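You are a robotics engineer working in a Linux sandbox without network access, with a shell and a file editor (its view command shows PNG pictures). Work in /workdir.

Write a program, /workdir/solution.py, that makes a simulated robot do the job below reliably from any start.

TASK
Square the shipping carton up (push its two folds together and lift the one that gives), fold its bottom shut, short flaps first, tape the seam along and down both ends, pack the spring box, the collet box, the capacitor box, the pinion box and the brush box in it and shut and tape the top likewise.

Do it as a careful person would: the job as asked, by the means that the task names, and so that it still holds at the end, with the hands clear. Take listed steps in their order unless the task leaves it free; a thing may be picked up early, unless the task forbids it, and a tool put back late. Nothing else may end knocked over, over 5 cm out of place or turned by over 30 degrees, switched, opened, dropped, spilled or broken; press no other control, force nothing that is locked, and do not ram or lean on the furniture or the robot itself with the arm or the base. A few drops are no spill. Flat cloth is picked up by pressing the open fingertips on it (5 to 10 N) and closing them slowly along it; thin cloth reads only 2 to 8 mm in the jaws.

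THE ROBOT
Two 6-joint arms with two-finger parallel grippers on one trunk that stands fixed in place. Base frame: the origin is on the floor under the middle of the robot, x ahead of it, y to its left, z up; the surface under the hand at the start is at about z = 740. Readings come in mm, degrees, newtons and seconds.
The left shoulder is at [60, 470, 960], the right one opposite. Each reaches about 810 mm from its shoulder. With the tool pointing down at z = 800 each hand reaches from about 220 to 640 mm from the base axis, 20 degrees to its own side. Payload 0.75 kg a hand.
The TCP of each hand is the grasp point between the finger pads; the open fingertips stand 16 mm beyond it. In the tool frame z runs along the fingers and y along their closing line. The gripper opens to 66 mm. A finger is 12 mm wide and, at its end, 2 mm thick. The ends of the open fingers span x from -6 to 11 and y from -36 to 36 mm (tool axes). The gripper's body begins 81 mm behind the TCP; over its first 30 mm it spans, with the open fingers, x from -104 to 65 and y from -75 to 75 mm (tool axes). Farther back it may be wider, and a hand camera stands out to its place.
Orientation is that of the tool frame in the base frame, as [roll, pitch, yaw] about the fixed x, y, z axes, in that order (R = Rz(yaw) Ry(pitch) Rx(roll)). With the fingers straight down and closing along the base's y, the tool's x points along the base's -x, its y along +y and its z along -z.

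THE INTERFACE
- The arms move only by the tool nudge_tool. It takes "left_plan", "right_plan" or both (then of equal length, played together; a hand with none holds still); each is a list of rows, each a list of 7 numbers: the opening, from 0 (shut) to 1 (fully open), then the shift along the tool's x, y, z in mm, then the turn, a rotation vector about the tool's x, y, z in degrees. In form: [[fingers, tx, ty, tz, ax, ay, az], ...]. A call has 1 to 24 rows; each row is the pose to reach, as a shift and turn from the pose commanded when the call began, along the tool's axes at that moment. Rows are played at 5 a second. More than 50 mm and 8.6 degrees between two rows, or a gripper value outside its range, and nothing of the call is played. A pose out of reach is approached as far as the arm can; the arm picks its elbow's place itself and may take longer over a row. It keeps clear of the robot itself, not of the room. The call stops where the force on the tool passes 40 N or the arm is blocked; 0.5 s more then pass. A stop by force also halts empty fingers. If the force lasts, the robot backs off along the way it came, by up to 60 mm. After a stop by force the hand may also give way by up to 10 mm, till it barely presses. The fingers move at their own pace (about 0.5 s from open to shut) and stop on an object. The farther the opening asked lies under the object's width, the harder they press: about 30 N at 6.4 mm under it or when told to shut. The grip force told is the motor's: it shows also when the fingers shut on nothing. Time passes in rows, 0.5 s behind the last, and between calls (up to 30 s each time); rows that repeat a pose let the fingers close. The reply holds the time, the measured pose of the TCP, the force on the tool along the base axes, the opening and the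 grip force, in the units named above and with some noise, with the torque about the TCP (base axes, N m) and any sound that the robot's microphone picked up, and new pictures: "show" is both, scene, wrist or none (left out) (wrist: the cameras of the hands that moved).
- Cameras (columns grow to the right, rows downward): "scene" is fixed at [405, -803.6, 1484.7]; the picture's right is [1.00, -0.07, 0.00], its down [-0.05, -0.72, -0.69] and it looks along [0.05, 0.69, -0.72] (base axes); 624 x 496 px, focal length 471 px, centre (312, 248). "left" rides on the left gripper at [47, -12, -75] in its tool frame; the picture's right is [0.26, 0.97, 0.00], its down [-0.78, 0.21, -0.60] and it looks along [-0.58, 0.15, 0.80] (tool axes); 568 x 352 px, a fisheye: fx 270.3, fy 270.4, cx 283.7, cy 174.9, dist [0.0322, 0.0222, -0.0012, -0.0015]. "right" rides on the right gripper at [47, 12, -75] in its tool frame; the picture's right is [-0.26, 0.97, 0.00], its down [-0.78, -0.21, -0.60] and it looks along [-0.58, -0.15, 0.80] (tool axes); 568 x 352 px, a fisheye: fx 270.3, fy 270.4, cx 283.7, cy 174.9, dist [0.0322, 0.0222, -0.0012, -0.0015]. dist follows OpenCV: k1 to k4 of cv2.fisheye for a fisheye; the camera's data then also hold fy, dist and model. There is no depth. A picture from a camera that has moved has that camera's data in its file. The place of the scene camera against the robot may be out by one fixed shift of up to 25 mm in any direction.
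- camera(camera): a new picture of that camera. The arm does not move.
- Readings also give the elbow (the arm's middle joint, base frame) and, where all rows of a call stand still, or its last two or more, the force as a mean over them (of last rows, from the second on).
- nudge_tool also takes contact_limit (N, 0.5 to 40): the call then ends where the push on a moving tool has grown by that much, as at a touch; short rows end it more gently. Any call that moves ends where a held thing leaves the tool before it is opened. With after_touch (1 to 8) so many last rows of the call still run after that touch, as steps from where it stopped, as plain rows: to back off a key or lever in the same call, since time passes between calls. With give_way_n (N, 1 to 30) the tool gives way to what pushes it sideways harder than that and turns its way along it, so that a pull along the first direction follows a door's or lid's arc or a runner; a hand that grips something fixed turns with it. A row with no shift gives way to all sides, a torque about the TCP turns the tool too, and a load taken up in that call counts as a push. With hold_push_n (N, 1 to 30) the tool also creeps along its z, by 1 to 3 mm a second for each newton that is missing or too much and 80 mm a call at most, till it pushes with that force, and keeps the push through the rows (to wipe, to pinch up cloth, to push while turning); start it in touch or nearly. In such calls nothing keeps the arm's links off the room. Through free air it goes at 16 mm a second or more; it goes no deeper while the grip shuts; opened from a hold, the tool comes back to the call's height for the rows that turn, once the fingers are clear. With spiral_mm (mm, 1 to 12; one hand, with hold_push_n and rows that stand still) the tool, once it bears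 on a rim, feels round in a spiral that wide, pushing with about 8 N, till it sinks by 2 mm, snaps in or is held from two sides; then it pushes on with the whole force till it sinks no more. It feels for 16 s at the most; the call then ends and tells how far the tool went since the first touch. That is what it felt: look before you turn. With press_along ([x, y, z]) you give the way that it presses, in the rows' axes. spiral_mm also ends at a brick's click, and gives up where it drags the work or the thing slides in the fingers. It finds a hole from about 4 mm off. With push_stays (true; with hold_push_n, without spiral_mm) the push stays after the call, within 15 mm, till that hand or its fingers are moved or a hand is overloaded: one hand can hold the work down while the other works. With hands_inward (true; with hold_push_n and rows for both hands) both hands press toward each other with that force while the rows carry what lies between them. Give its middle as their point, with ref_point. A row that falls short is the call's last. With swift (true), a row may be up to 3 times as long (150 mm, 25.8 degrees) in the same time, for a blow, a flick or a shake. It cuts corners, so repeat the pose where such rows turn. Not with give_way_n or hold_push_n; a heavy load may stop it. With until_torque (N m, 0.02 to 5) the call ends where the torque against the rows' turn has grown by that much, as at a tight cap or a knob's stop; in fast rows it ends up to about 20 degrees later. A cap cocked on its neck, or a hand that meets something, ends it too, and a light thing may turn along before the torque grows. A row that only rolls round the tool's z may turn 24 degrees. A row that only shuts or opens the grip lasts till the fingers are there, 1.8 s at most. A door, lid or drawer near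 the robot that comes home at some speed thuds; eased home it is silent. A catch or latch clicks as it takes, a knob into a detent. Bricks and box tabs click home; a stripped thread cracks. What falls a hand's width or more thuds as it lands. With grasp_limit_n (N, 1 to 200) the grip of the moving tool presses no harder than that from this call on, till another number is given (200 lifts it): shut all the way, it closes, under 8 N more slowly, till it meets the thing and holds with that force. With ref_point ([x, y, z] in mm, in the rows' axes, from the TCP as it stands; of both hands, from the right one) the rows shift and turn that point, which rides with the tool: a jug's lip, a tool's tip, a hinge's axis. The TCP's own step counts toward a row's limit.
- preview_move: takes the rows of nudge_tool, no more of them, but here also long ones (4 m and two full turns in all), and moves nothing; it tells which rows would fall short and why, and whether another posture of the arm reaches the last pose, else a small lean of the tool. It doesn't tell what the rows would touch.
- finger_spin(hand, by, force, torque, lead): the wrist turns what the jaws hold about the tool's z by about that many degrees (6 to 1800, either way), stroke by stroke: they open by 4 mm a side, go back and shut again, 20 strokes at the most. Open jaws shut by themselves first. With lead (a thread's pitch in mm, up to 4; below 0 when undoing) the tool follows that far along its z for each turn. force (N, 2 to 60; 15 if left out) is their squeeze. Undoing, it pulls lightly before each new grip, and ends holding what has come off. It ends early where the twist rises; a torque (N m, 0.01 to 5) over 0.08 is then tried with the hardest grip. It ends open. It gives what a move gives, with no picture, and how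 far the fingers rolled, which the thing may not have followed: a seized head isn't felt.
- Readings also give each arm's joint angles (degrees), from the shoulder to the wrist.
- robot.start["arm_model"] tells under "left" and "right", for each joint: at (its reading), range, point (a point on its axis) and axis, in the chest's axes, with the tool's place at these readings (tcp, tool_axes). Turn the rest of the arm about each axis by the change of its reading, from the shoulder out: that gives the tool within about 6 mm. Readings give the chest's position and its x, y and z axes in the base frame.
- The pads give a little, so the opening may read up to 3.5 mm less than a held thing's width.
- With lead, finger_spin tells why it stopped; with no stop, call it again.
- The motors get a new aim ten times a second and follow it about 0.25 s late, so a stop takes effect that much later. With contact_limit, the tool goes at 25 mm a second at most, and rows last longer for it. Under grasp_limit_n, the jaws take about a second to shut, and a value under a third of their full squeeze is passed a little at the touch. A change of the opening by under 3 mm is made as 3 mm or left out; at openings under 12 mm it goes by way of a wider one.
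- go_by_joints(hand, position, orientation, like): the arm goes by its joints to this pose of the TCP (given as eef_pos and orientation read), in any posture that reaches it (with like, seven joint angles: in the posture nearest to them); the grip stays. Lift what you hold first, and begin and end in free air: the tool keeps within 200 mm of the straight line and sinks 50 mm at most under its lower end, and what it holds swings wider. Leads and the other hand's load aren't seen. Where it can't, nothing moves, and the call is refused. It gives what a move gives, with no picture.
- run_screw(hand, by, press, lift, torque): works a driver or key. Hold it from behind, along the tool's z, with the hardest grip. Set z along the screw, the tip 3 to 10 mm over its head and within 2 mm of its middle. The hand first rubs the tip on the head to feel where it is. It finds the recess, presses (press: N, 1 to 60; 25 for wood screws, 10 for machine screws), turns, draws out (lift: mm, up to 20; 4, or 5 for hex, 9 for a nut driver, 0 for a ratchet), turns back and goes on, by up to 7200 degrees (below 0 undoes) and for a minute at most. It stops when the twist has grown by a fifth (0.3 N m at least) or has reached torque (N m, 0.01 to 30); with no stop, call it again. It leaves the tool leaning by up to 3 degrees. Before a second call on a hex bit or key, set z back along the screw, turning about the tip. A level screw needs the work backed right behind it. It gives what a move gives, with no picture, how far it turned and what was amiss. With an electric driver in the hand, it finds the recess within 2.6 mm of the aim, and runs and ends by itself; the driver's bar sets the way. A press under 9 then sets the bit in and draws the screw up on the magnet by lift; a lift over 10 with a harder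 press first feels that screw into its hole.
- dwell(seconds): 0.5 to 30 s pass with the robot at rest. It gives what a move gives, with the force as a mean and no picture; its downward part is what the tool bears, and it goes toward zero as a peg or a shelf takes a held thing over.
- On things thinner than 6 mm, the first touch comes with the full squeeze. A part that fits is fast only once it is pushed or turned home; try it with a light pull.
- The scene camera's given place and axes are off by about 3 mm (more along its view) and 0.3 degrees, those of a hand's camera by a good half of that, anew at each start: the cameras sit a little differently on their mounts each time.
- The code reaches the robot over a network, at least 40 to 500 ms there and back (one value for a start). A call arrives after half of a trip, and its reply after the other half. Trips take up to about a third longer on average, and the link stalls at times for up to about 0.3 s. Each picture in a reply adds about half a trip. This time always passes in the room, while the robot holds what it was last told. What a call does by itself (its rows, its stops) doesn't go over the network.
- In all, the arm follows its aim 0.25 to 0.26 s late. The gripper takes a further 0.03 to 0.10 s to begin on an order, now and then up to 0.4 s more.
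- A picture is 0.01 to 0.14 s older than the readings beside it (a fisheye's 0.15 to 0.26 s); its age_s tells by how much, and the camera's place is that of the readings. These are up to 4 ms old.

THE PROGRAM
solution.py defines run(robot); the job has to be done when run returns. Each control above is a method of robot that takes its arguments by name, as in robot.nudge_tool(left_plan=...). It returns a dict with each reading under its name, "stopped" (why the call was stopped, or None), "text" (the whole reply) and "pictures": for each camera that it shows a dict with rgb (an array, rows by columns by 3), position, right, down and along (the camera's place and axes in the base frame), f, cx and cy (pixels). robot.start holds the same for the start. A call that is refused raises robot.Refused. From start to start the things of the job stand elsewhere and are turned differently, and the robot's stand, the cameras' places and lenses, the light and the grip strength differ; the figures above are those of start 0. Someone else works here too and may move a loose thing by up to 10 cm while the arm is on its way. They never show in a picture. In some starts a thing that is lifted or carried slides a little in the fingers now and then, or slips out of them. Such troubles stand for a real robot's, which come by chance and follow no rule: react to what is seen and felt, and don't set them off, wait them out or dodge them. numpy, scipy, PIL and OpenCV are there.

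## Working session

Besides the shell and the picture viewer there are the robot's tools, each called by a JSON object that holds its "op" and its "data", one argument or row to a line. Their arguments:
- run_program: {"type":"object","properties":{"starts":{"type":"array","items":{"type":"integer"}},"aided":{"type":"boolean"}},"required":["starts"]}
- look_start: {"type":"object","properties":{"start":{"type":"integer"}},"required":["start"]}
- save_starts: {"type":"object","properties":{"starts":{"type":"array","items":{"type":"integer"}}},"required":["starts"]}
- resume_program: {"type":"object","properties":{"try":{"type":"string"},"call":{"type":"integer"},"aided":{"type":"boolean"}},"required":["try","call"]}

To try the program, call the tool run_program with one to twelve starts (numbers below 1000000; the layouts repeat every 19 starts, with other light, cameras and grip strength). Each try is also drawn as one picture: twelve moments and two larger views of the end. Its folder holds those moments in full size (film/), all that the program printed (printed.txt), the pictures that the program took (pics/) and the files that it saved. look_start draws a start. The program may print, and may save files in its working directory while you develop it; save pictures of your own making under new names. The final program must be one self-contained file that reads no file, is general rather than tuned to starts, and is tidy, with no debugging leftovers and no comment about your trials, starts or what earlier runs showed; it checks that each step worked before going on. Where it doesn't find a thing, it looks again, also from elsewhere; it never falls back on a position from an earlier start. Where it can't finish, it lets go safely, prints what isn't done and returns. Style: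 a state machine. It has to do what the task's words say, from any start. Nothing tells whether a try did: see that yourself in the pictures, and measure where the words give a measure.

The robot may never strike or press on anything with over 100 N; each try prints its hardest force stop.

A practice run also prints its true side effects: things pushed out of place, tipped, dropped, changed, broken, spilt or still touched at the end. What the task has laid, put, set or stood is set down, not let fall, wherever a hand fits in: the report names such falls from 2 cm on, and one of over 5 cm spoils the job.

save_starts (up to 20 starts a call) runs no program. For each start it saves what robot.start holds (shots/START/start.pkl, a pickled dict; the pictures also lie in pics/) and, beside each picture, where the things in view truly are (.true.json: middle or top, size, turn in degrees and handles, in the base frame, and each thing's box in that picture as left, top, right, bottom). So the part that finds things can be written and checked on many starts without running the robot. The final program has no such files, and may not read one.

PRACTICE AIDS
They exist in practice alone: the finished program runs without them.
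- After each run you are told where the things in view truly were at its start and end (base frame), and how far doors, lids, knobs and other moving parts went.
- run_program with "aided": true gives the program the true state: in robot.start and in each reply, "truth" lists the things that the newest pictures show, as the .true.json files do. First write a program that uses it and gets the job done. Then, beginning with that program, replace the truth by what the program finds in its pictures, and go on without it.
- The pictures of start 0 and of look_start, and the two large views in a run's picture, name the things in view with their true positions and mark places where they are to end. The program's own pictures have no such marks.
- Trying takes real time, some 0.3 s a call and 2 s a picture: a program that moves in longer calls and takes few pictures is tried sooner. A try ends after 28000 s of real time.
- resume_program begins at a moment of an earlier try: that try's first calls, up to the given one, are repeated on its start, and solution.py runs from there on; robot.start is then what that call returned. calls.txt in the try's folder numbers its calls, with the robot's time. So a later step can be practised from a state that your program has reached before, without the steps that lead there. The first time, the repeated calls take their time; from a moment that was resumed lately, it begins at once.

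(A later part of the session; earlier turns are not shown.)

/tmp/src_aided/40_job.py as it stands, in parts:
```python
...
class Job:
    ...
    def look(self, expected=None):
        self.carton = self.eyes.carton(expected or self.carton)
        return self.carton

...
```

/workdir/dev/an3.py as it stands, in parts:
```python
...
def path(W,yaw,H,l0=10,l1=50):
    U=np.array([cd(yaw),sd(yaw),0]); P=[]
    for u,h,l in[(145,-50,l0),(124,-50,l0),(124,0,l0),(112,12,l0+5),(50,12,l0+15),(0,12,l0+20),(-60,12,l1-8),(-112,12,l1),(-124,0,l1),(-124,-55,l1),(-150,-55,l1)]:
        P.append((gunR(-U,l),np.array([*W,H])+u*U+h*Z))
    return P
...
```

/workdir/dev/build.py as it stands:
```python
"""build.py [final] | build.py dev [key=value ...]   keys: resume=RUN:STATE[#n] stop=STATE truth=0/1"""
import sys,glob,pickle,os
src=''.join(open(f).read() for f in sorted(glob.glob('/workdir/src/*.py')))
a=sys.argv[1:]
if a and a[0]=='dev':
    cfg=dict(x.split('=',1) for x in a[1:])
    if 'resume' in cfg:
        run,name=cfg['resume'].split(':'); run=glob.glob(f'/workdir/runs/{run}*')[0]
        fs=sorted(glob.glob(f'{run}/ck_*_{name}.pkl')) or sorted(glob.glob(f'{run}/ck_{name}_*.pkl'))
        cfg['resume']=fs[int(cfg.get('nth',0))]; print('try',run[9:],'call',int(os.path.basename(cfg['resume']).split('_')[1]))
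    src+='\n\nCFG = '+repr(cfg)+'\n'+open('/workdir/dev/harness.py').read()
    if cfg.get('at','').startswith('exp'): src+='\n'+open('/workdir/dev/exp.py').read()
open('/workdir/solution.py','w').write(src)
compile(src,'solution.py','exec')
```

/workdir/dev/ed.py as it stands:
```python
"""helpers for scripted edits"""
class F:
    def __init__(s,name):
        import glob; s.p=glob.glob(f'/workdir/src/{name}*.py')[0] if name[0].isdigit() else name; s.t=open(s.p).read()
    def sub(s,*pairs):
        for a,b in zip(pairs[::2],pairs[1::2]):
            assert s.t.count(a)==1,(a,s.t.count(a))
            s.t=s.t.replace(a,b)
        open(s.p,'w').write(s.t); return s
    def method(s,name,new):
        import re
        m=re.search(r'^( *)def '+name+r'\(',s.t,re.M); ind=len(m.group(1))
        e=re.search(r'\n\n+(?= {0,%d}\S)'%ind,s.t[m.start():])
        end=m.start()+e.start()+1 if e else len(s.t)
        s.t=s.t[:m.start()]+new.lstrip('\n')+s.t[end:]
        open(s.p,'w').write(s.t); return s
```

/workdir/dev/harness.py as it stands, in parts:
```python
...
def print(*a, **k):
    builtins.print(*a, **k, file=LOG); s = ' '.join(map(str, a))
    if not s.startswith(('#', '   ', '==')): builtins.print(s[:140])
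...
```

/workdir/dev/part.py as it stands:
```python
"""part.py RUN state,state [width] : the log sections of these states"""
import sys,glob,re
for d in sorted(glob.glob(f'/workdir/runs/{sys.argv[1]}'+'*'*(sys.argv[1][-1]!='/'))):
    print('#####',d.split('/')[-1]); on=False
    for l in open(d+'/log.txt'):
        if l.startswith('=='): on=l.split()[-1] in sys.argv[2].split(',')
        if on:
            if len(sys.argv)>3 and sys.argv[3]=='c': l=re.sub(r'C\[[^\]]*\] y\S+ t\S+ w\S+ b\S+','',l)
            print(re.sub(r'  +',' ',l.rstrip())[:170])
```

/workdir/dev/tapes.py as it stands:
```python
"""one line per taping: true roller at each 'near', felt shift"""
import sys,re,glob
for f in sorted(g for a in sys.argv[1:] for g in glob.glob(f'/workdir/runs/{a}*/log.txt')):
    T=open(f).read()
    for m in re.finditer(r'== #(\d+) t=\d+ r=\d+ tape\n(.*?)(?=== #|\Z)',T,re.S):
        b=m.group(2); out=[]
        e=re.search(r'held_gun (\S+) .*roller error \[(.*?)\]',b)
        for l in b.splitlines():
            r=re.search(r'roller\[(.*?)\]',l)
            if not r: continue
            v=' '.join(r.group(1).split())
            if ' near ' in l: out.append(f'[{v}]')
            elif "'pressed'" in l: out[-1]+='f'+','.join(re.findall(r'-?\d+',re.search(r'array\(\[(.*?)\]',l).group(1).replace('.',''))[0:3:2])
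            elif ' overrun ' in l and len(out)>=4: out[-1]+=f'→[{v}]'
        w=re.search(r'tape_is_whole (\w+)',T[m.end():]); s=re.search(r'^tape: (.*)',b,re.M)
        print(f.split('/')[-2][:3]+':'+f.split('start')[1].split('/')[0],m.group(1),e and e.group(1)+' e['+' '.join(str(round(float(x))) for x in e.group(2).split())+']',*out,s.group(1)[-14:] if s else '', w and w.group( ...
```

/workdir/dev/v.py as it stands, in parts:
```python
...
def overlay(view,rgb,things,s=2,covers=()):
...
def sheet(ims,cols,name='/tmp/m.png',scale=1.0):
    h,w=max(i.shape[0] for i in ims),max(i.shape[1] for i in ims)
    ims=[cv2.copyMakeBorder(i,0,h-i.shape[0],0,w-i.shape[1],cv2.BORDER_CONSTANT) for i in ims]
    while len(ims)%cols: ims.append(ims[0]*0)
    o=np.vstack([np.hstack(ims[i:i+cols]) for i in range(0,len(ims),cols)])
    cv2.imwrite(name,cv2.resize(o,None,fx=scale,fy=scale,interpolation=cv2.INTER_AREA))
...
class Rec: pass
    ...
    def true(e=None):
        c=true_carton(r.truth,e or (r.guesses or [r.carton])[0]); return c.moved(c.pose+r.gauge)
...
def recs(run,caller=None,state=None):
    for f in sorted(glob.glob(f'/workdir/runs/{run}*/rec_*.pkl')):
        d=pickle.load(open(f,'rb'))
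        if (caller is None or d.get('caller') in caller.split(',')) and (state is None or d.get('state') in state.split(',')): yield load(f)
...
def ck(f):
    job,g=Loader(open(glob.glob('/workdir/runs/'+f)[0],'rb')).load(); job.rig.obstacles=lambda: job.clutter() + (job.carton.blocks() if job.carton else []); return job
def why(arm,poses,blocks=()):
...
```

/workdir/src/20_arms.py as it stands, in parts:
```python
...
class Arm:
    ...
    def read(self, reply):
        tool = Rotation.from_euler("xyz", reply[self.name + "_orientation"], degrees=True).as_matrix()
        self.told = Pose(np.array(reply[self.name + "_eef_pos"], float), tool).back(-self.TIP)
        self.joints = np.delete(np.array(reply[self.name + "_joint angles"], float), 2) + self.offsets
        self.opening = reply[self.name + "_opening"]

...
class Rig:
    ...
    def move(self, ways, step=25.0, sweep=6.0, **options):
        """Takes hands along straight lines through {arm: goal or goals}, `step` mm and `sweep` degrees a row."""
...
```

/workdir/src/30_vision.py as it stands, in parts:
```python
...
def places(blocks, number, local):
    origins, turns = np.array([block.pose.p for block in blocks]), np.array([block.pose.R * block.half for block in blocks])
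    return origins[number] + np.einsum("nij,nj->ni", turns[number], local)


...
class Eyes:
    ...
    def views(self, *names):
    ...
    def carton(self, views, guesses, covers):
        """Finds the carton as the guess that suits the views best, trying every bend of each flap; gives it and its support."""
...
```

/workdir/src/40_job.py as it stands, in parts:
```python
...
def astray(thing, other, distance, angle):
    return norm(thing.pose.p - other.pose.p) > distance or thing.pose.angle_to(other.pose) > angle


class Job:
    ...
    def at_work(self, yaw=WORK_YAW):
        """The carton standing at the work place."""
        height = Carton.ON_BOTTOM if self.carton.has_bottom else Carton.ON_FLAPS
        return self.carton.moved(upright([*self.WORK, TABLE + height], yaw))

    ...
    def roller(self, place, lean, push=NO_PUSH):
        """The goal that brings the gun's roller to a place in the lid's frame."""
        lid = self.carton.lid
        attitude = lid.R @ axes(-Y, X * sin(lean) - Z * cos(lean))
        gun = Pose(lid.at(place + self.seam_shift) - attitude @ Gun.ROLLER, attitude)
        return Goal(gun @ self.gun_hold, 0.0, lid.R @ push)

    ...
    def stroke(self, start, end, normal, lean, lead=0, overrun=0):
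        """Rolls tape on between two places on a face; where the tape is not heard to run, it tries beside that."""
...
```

{"op": "resume_program", "data": {
  "try": "runs/101_start11",
  "call": 221,
  "aided": true
}}

```text
start 11: the program ran to its end; ended at 772 s after 94 calls; force stops 0; side effects: none; picture: runs/102_start11/film.png
truly, at the start (base frame, mm): shipping carton middle [456.0, -153.0, 742.0], turned -71.0 degrees; spring box middle [329.0, 196.0, 753.0], turned 74.0 degrees; shipping carton inside top [417.0, -167.0, 818.0], turned -71.0 degrees; collet box middle [425.0, 69.0, 755.0], turned 102.0 degrees; capacitor box middle [542.0, 163.0, 756.0], turned -89.0 degrees; pinion box middle [513.0, 307.0, 758.0], turned 4.0 degrees; brush box middle [552.0, 78.0, 752.0], turned 154.0 degrees; shipping carton back bottom flap middle [425.0, -324.0, 751.0], turned to 0.0 degrees (shut 90.0, open 0.0); shipping carton front bottom flap middle [375.0, -182.0, 742.0], turned to 0.0 degrees (shut 90.0, open 0.0); shipping carton left bottom flap middle [367.0, -148.0, 748.0], turned to 0.0 degrees (shut 90.0, open 0.0); shipping carton back wall middle [506.0, -295.0, 751.0], turned to 178.0 degrees (shut 90.0, open 0.0); shipping carton left wall middle [445.0, -120.0, 748.0], turned to 2.0 degrees (shut 90.0, open 0.0); shipping carton back top flap middle [588.0, -266.0, 751.0], turned to 0.0 degrees (shut 90.0, open 0.0); shipping carton front top flap middle [538.0, -125.0, 742.0], turned to 0.0 degrees (shut 90.0, open 0.0); shipping carton left top flap middle [522.0, -93.0, 748.0], turned to 0.0 degrees (shut 90.0, open 0.0); red tape gun middle [657.0, -518.0, 769.0], turned 24.0 degrees
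truly, at the end (base frame, mm): shipping carton middle [387.0, -201.0, 864.0], turned -47.0 degrees; spring box middle [329.0, 196.0, 753.0], turned 74.0 degrees; shipping carton inside top [443.0, -149.0, 906.0], turned -47.0 degrees; collet box middle [423.0, 260.0, 755.0], turned 1.0 degrees; capacitor box middle [542.0, 163.0, 756.0], turned -89.0 degrees; pinion box middle [513.0, 307.0, 758.0], turned 4.0 degrees; brush box middle [552.0, 78.0, 752.0], turned 154.0 degrees; shipping carton right bottom flap middle [494.0, -203.0, 908.0], turned to 90.0 degrees (shut 90.0, open 0.0); shipping carton right wall middle [520.0, -231.0, 864.0], turned to 89.0 degrees (shut 90.0, open 0.0); shipping carton left bottom flap middle [393.0, -96.0, 908.0], turned to 90.0 degrees (shut 90.0, open 0.0); shipping carton front bottom flap middle [414.0, -175.0, 912.0], turned to 90.2 degrees (shut 90.0, open 0.0); shipping carton left wall middle [367.0, -68.0, 864.0], turned to 89.0 degrees (shut 90.0, open 0.0); shipping carton back bottom flap middle [472.0, -124.0, 912.0], turned to 90.3 degrees (shut 90.0, open 0.0); shipping carton right top flap middle [520.0, -231.0, 782.0], turned to -0.0 degrees (shut 90.0, open 0.0); shipping carton back wall middle [500.0, -98.0, 864.0], turned to 91.0 degrees (shut 90.0, open 0.0); shipping carton left top flap middle [367.0, -68.0, 782.0], turned to -0.0 degrees (shut 90.0, open 0.0)
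truly, parts that move: shipping carton back bottom flap turns from 90 (shut) to 0 (open) degrees: 0 at the start, -5.1 to 90.3 on the way, 90.3 at the end; shipping carton front bottom flap turns from 90 (shut) to 0 (open) degrees: 0 at the start, -1.8 to 90.3 on the way, 90.2 at the end; shipping carton left bottom flap turns from 90 (shut) to 0 (open) degrees: 0 at the start, -1.8 to 141.2 on the way, 90 at the end; shipping carton back wall turns from 90 (shut) to 0 (open) degrees: 178 at the start, 45 to 178 on the way, 91 at the end; shipping carton left wall turns from 90 (shut) to 0 (open) degrees: 2 at the start, 2 to 135 on the way, 89 at the end; shipping carton back top flap turns from 90 (shut) to 0 (open) degrees: 0 at the start, -0.6 to 5.6 on the way, 1.7 at the end; shipping carton front top flap turns from 90 (shut) to 0 (open) degrees: 0 at the start, -2.4 to 11.9 on the way, -0.3 at the end; shipping carton left top flap turns from 90 (shut) to 0 (open) degrees: 0 at the start, 0 to 0 on the way, -0 at the end
variant -27 0
end r=167 cpu=5
```

```bash
cd /workdir; python dev/part.py 102_start11/ tape,check_tape c | cut -c1-130 | grep -v "rolled\|'land'"; cat > /tmp/b.py <<'E'
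exec(open('/workdir/dev/v.py').read())
R=[r for r in recs('102','check_tape')]; r=R[0]
r2=[r for r in recs('102','tape')][-1]
sheet([r.views[1].rgb[:,:,::-1].copy(),r.views[2].rgb[:,:,::-1].copy()]+[overlay(v,v.rgb,[('carton',r2.true())],1) for v in r2.views],3)
E
python /tmp/b.py
```

```text
##### 
== #231 t=594 r=16 tape
 held_gun 0.68 hold[-40. -17. -9.] s30 roller error [ 0.6 -1.8 -3.3]
 locate 0.95 d[ 4 -3 0] y-0 w-2 b1/2/-1/-0
#248 held l[-3 1 5]o66 r[-1 1 4]o22 roller[158 8 89] lean9 hold[-39 -17 -8] s32
 refine 0.93 d[ 4 -3 0] y0 w-1 b-0/-0/-0/-0
#254 near l[-3 1 6]o66 r[ 1 1 -2]o22 roller[133 0 -49] lean8 hold[-40 -17 -7] s32
#257 ('pressed', array([-26., 0., 0.])) l[-3 1 6]o66 r[ 2 0 -2]o23 roller[128 -1 -51] lean14 hold[-41 -18 -7] s32
#259 overrun l[-3 1 6]o66 r[-18 30 5]o22 roller[63 9 11] lean6 hold[-41 -17 -8] s31 rip
#264 near l[-3 1 6]o66 r[0 1 0]o22 roller[96 -2 15] lean13 hold[-41 -18 -8] s32 rip
#266 ('pressed', array([ 0., 0., -0.])) l[-3 1 6]o66 r[-3 3 0]o22 roller[99 -2 12] lean12 hold[-41 -17 -8] s31
#270 overrun l[-3 1 6]o66 r[-3 0 0]o22 roller[10 -8 12] lean12 hold[-41 -19 -9] s32
#272 held l[0 2 6]o0 r[-2 3 3]o22 roller[12 -4 35] lean13 hold[-42 -18 -8] s32
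#275 near l[0 2 6]o0 r[1 0 0]o22 roller[28 -2 15] lean12 hold[-41 -18 -8] s31
#276 ('pressed', array([ 0., 0., -0.])) l[0 2 6]o0 r[ 0 -1 0]o22 roller[30 -5 11] lean13 hold[-42 -18 -8] s32
#280 overrun l[1 2 6]o0 r[ 0 -2 0]o22 roller[-104 -8 11] lean13 hold[-42 -19 -9] s31 rip
#284 near l[1 2 6]o0 r[-5 3 3]o22 roller[-125 -10 -24] lean54 hold[-43 -22 -9] s32
#286 ('pressed', array([ 6., 0., -0.])) l[1 2 6]o0 r[ 0 -1 3]o23 roller[-125 -5 -35] lean50 hold[-44 -21 -8] s31
#288 overrun l[1 2 6]o0 r[-1 -2 8]o23 roller[-127 -5 -50] lean49 hold[-43 -21 -8] s31
#290 cut l[1 2 6]o0 r[ 0 -1 6]o23 roller[-219 25 70] lean23 hold[-42 -20 -9] s31 snap
== #310 t=762 r=160 check_tape
 tape_is_whole True
```

View /tmp/m.png

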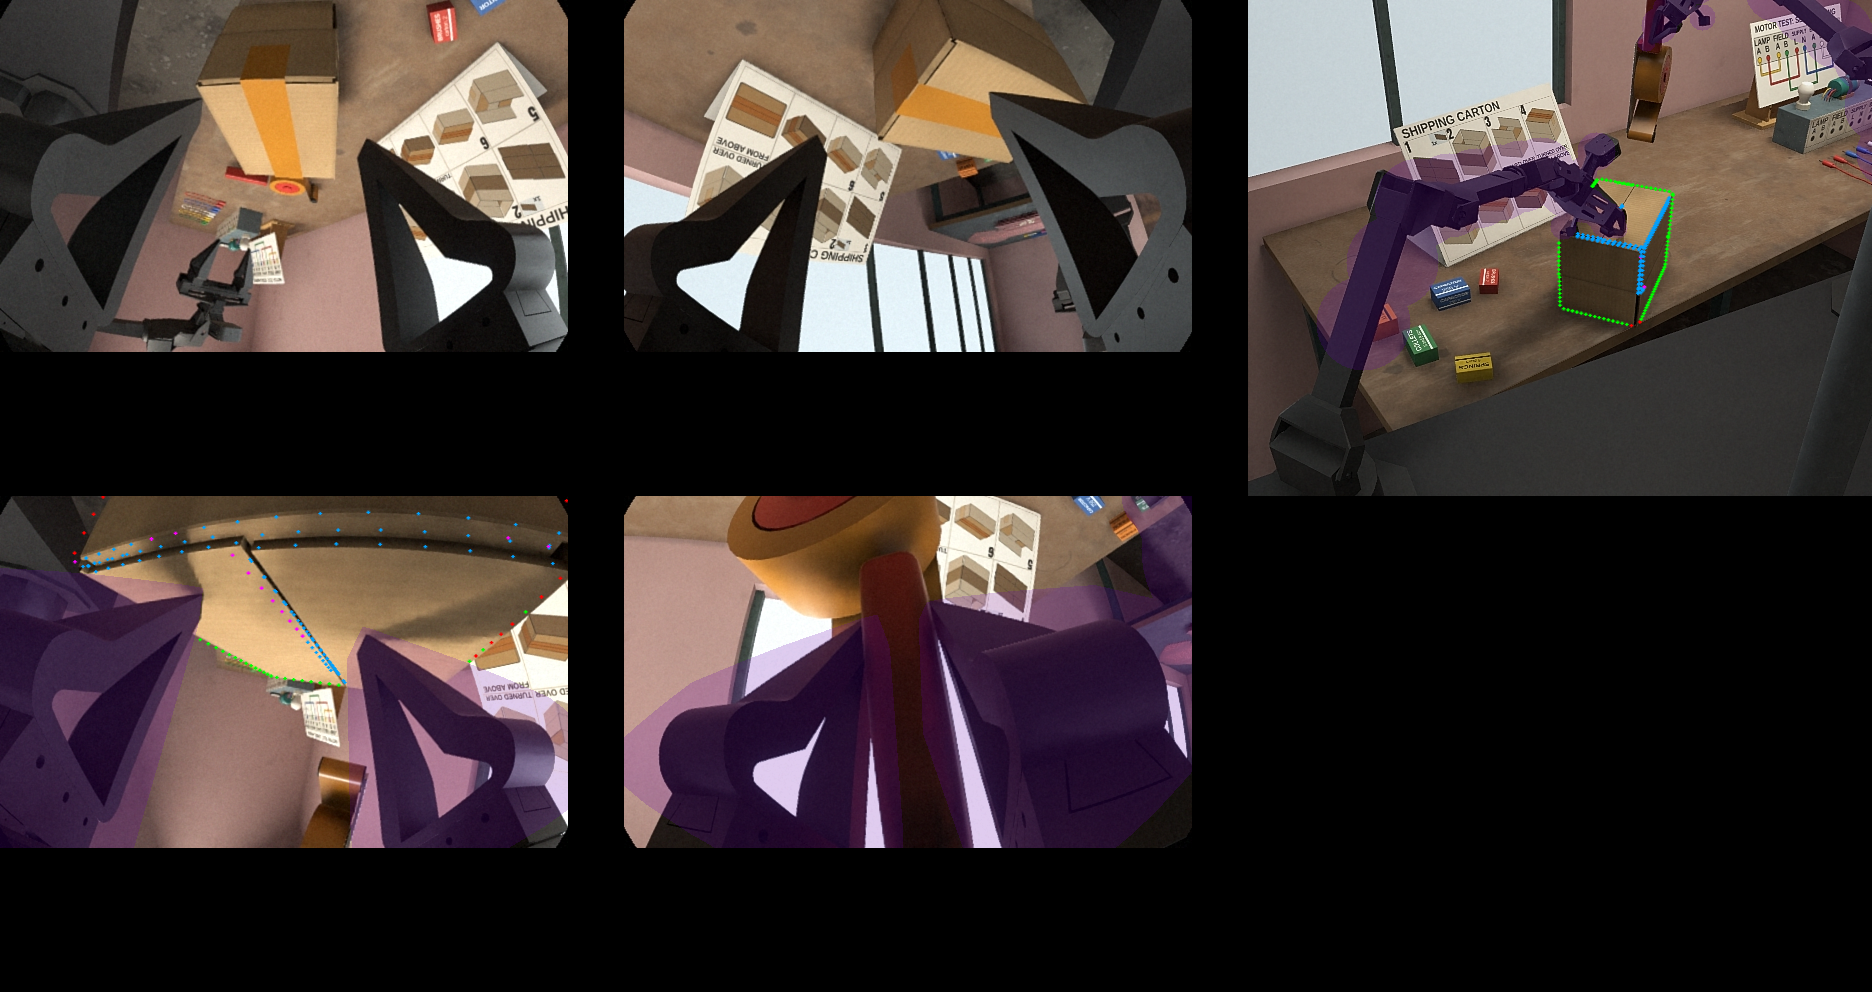

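```bash
cd /workdir; cat > /tmp/e.py <<'E'
import sys; sys.path.insert(0,'/workdir/dev')
from ed import F
f=F('40')
f.sub('self.eyes.views("scene", "left", "right")[:1]','self.eyes.views("scene")','''            if lead and not done:
                rig.move({arm: self.roller(places[0] - lead * onward, lean, -force * normal)}, step=5)
''','','lean, lead=0, overrun=0)','lean, overrun=0)','self.stroke([end - 24, 0, 0], [5, 0, 0], Z, 12, lead=8)','self.stroke([end - 20, 0, 0], [5, 0, 0], Z, 12)',
'[-end, -4, -13], [-end, -4, -36], -X, 55, lead=8, overrun=8)','[-end, -2, -18], [-end, -2, -38], -X, 55, overrun=5)')
E
python /tmp/e.py; for s in 11 16 24 36; do echo "--- $s"; grep -v "^#\|^ " runs/101_start$s/log.txt | awk '{ if ($1=="==") printf "%s ", $5; else printf "\n   [%s]\n", $0 }' | cut -c1-400; echo; done; grep -n "missed the pinion" -B4 runs/101_start36/log.txt runs/099_start3/log.txt | cut -c1-200
```

```text
--- 11
survey seek clear slide open_up place square_up 
   [!! 137 left hand out of reach, approached as far as the arm can: row 1 (row 1: the arm can't take that pose from this posture; short by 0.0 mm and 4.0 degrees)]
crease_short crease_short fold_short fold_long take_gun tape put_gun check_tape swing turn_over place splay pack pack pack pack pack pack pack pack pack pack crease_short crease_short fold_short fold_long take_gun tape put_gun check_tape 
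   [The carton is packed, shut and taped.]

   [end r=1347 cpu=74]

--- 16
survey seek clear clear slide slide open_up place square_up 
   [!! 168 left hand out of reach, approached as far as the arm can: row 1 (row 1: the arm can't take that pose from this posture; short by 0.0 mm and 3.0 degrees)]
crease_short crease_short fold_short fold_long take_gun tape 
   [tape: the right arm finds no way to do that there]
put_gun place take_gun tape put_gun check_tape swing turn_over place splay pack pack pack pack pack pack pack pack pack pack crease_short crease_short fold_short fold_long take_gun tape put_gun check_tape 
   [The carton is packed, shut and taped.]

   [end r=1590 cpu=86]

--- 24
survey seek clear clear clear slide open_up place square_up crease_short crease_short fold_short fold_long place take_gun tape put_gun check_tape swing turn_over place splay pack pack pack pack pack pack pack pack pack pack crease_short crease_short fold_short fold_long take_gun tape put_gun check_tape 
   [The carton is packed, shut and taped.]

   [end r=1387 cpu=73]

--- 36
survey seek clear clear slide open_up place square_up crease_short crease_short fold_short fold_long take_gun tape put_gun check_tape swing turn_over place splay pack 
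   [pack: the fingers have missed the pinion box]
seek pack pack pack pack pack pack pack pack pack pack crease_short crease_short fold_short fold_long take_gun tape put_gun check_tape 
   [The carton is packed, shut and taped.]

   [end r=1362 cpu=93]

runs/101_start36/log.txt-161-   carton 0.82 d[2 1 0] y0 w0 b1/-1/-1/-1  C[ 444 -159  790] y-47 t0 w92 b-0/-59/1/-57 
runs/101_start36/log.txt-162-== #406 t=1001 r=718 pack
runs/101_start36/log.txt-163-   locate pin 0.88 d[ 6 -1  0] y0 
runs/101_start36/log.txt-164-#414 ('picked', 'pinion', (0, 0, 0)) l[-2  0 -3]o0 C[ 444 -159  791] y-47 t0 w92 b1/-59/1/-58
runs/101_start36/log.txt:165:pack: the fingers have missed the pinion box
--
runs/099_start3/log.txt-12-   free_places 905 [ 255. -450.] [585. 270.] 
runs/099_start3/log.txt-13-== #43 t=101 r=74 clear
runs/099_start3/log.txt-14-   locate pin 0.90 d[ 1 -2  0] y1 
runs/099_start3/log.txt-15-#50 ('picked', 'pinion', (0, 0, 0)) l[ 0  3 -2]o0 C[ 447 -167  747] y-85 t0 w2 b0/0/0/0
runs/099_start3/log.txt:16:clear: the fingers have missed the pinion box
```

```bash
cd /workdir; cat > /tmp/e.py <<'E'
import sys; sys.path.insert(0,'/workdir/dev')
from ed import F
f=F('40')
f.sub('''        if carton.lying or astray(carton, self.at_work(), *np.array([35, 14]) / (1 + self.tries["reach"])):
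''','''        leeway = np.array((25, 10) if long > 40 else (35, 14)) / (1 + self.tries["reach"])
        if carton.lying or astray(carton, self.at_work(), *leeway):
''')
E
python /tmp/e.py; cat > dev/flow.py <<'E'
"""states and setbacks of runs, compactly"""
import sys,glob,itertools
for f in sorted(g for a in sys.argv[1:] for g in glob.glob(f'/workdir/runs/{a}*/log.txt')):
    out=[]
    for l in open(f):
        if l.startswith('=='): out.append(l.split()[4])
        elif l[0] not in '# !': out.append('['+l.strip().split(': ')[-1][-46:]+']')
        elif l.startswith('!! STOP'): out.append('#'+l.split()[2])
    print(f.split('/')[-2],' '.join(k+(f'×{n}' if n>1 else '') for k,n in ((k,len(list(g))) for k,g in itertools.groupby(out))).replace('crease_short×2 fold_short fold_long','FOLD').replace('take_gun tape put_gun check_tape','TAPE'))
E
python dev/build.py dev
```

```text
(no output)
```

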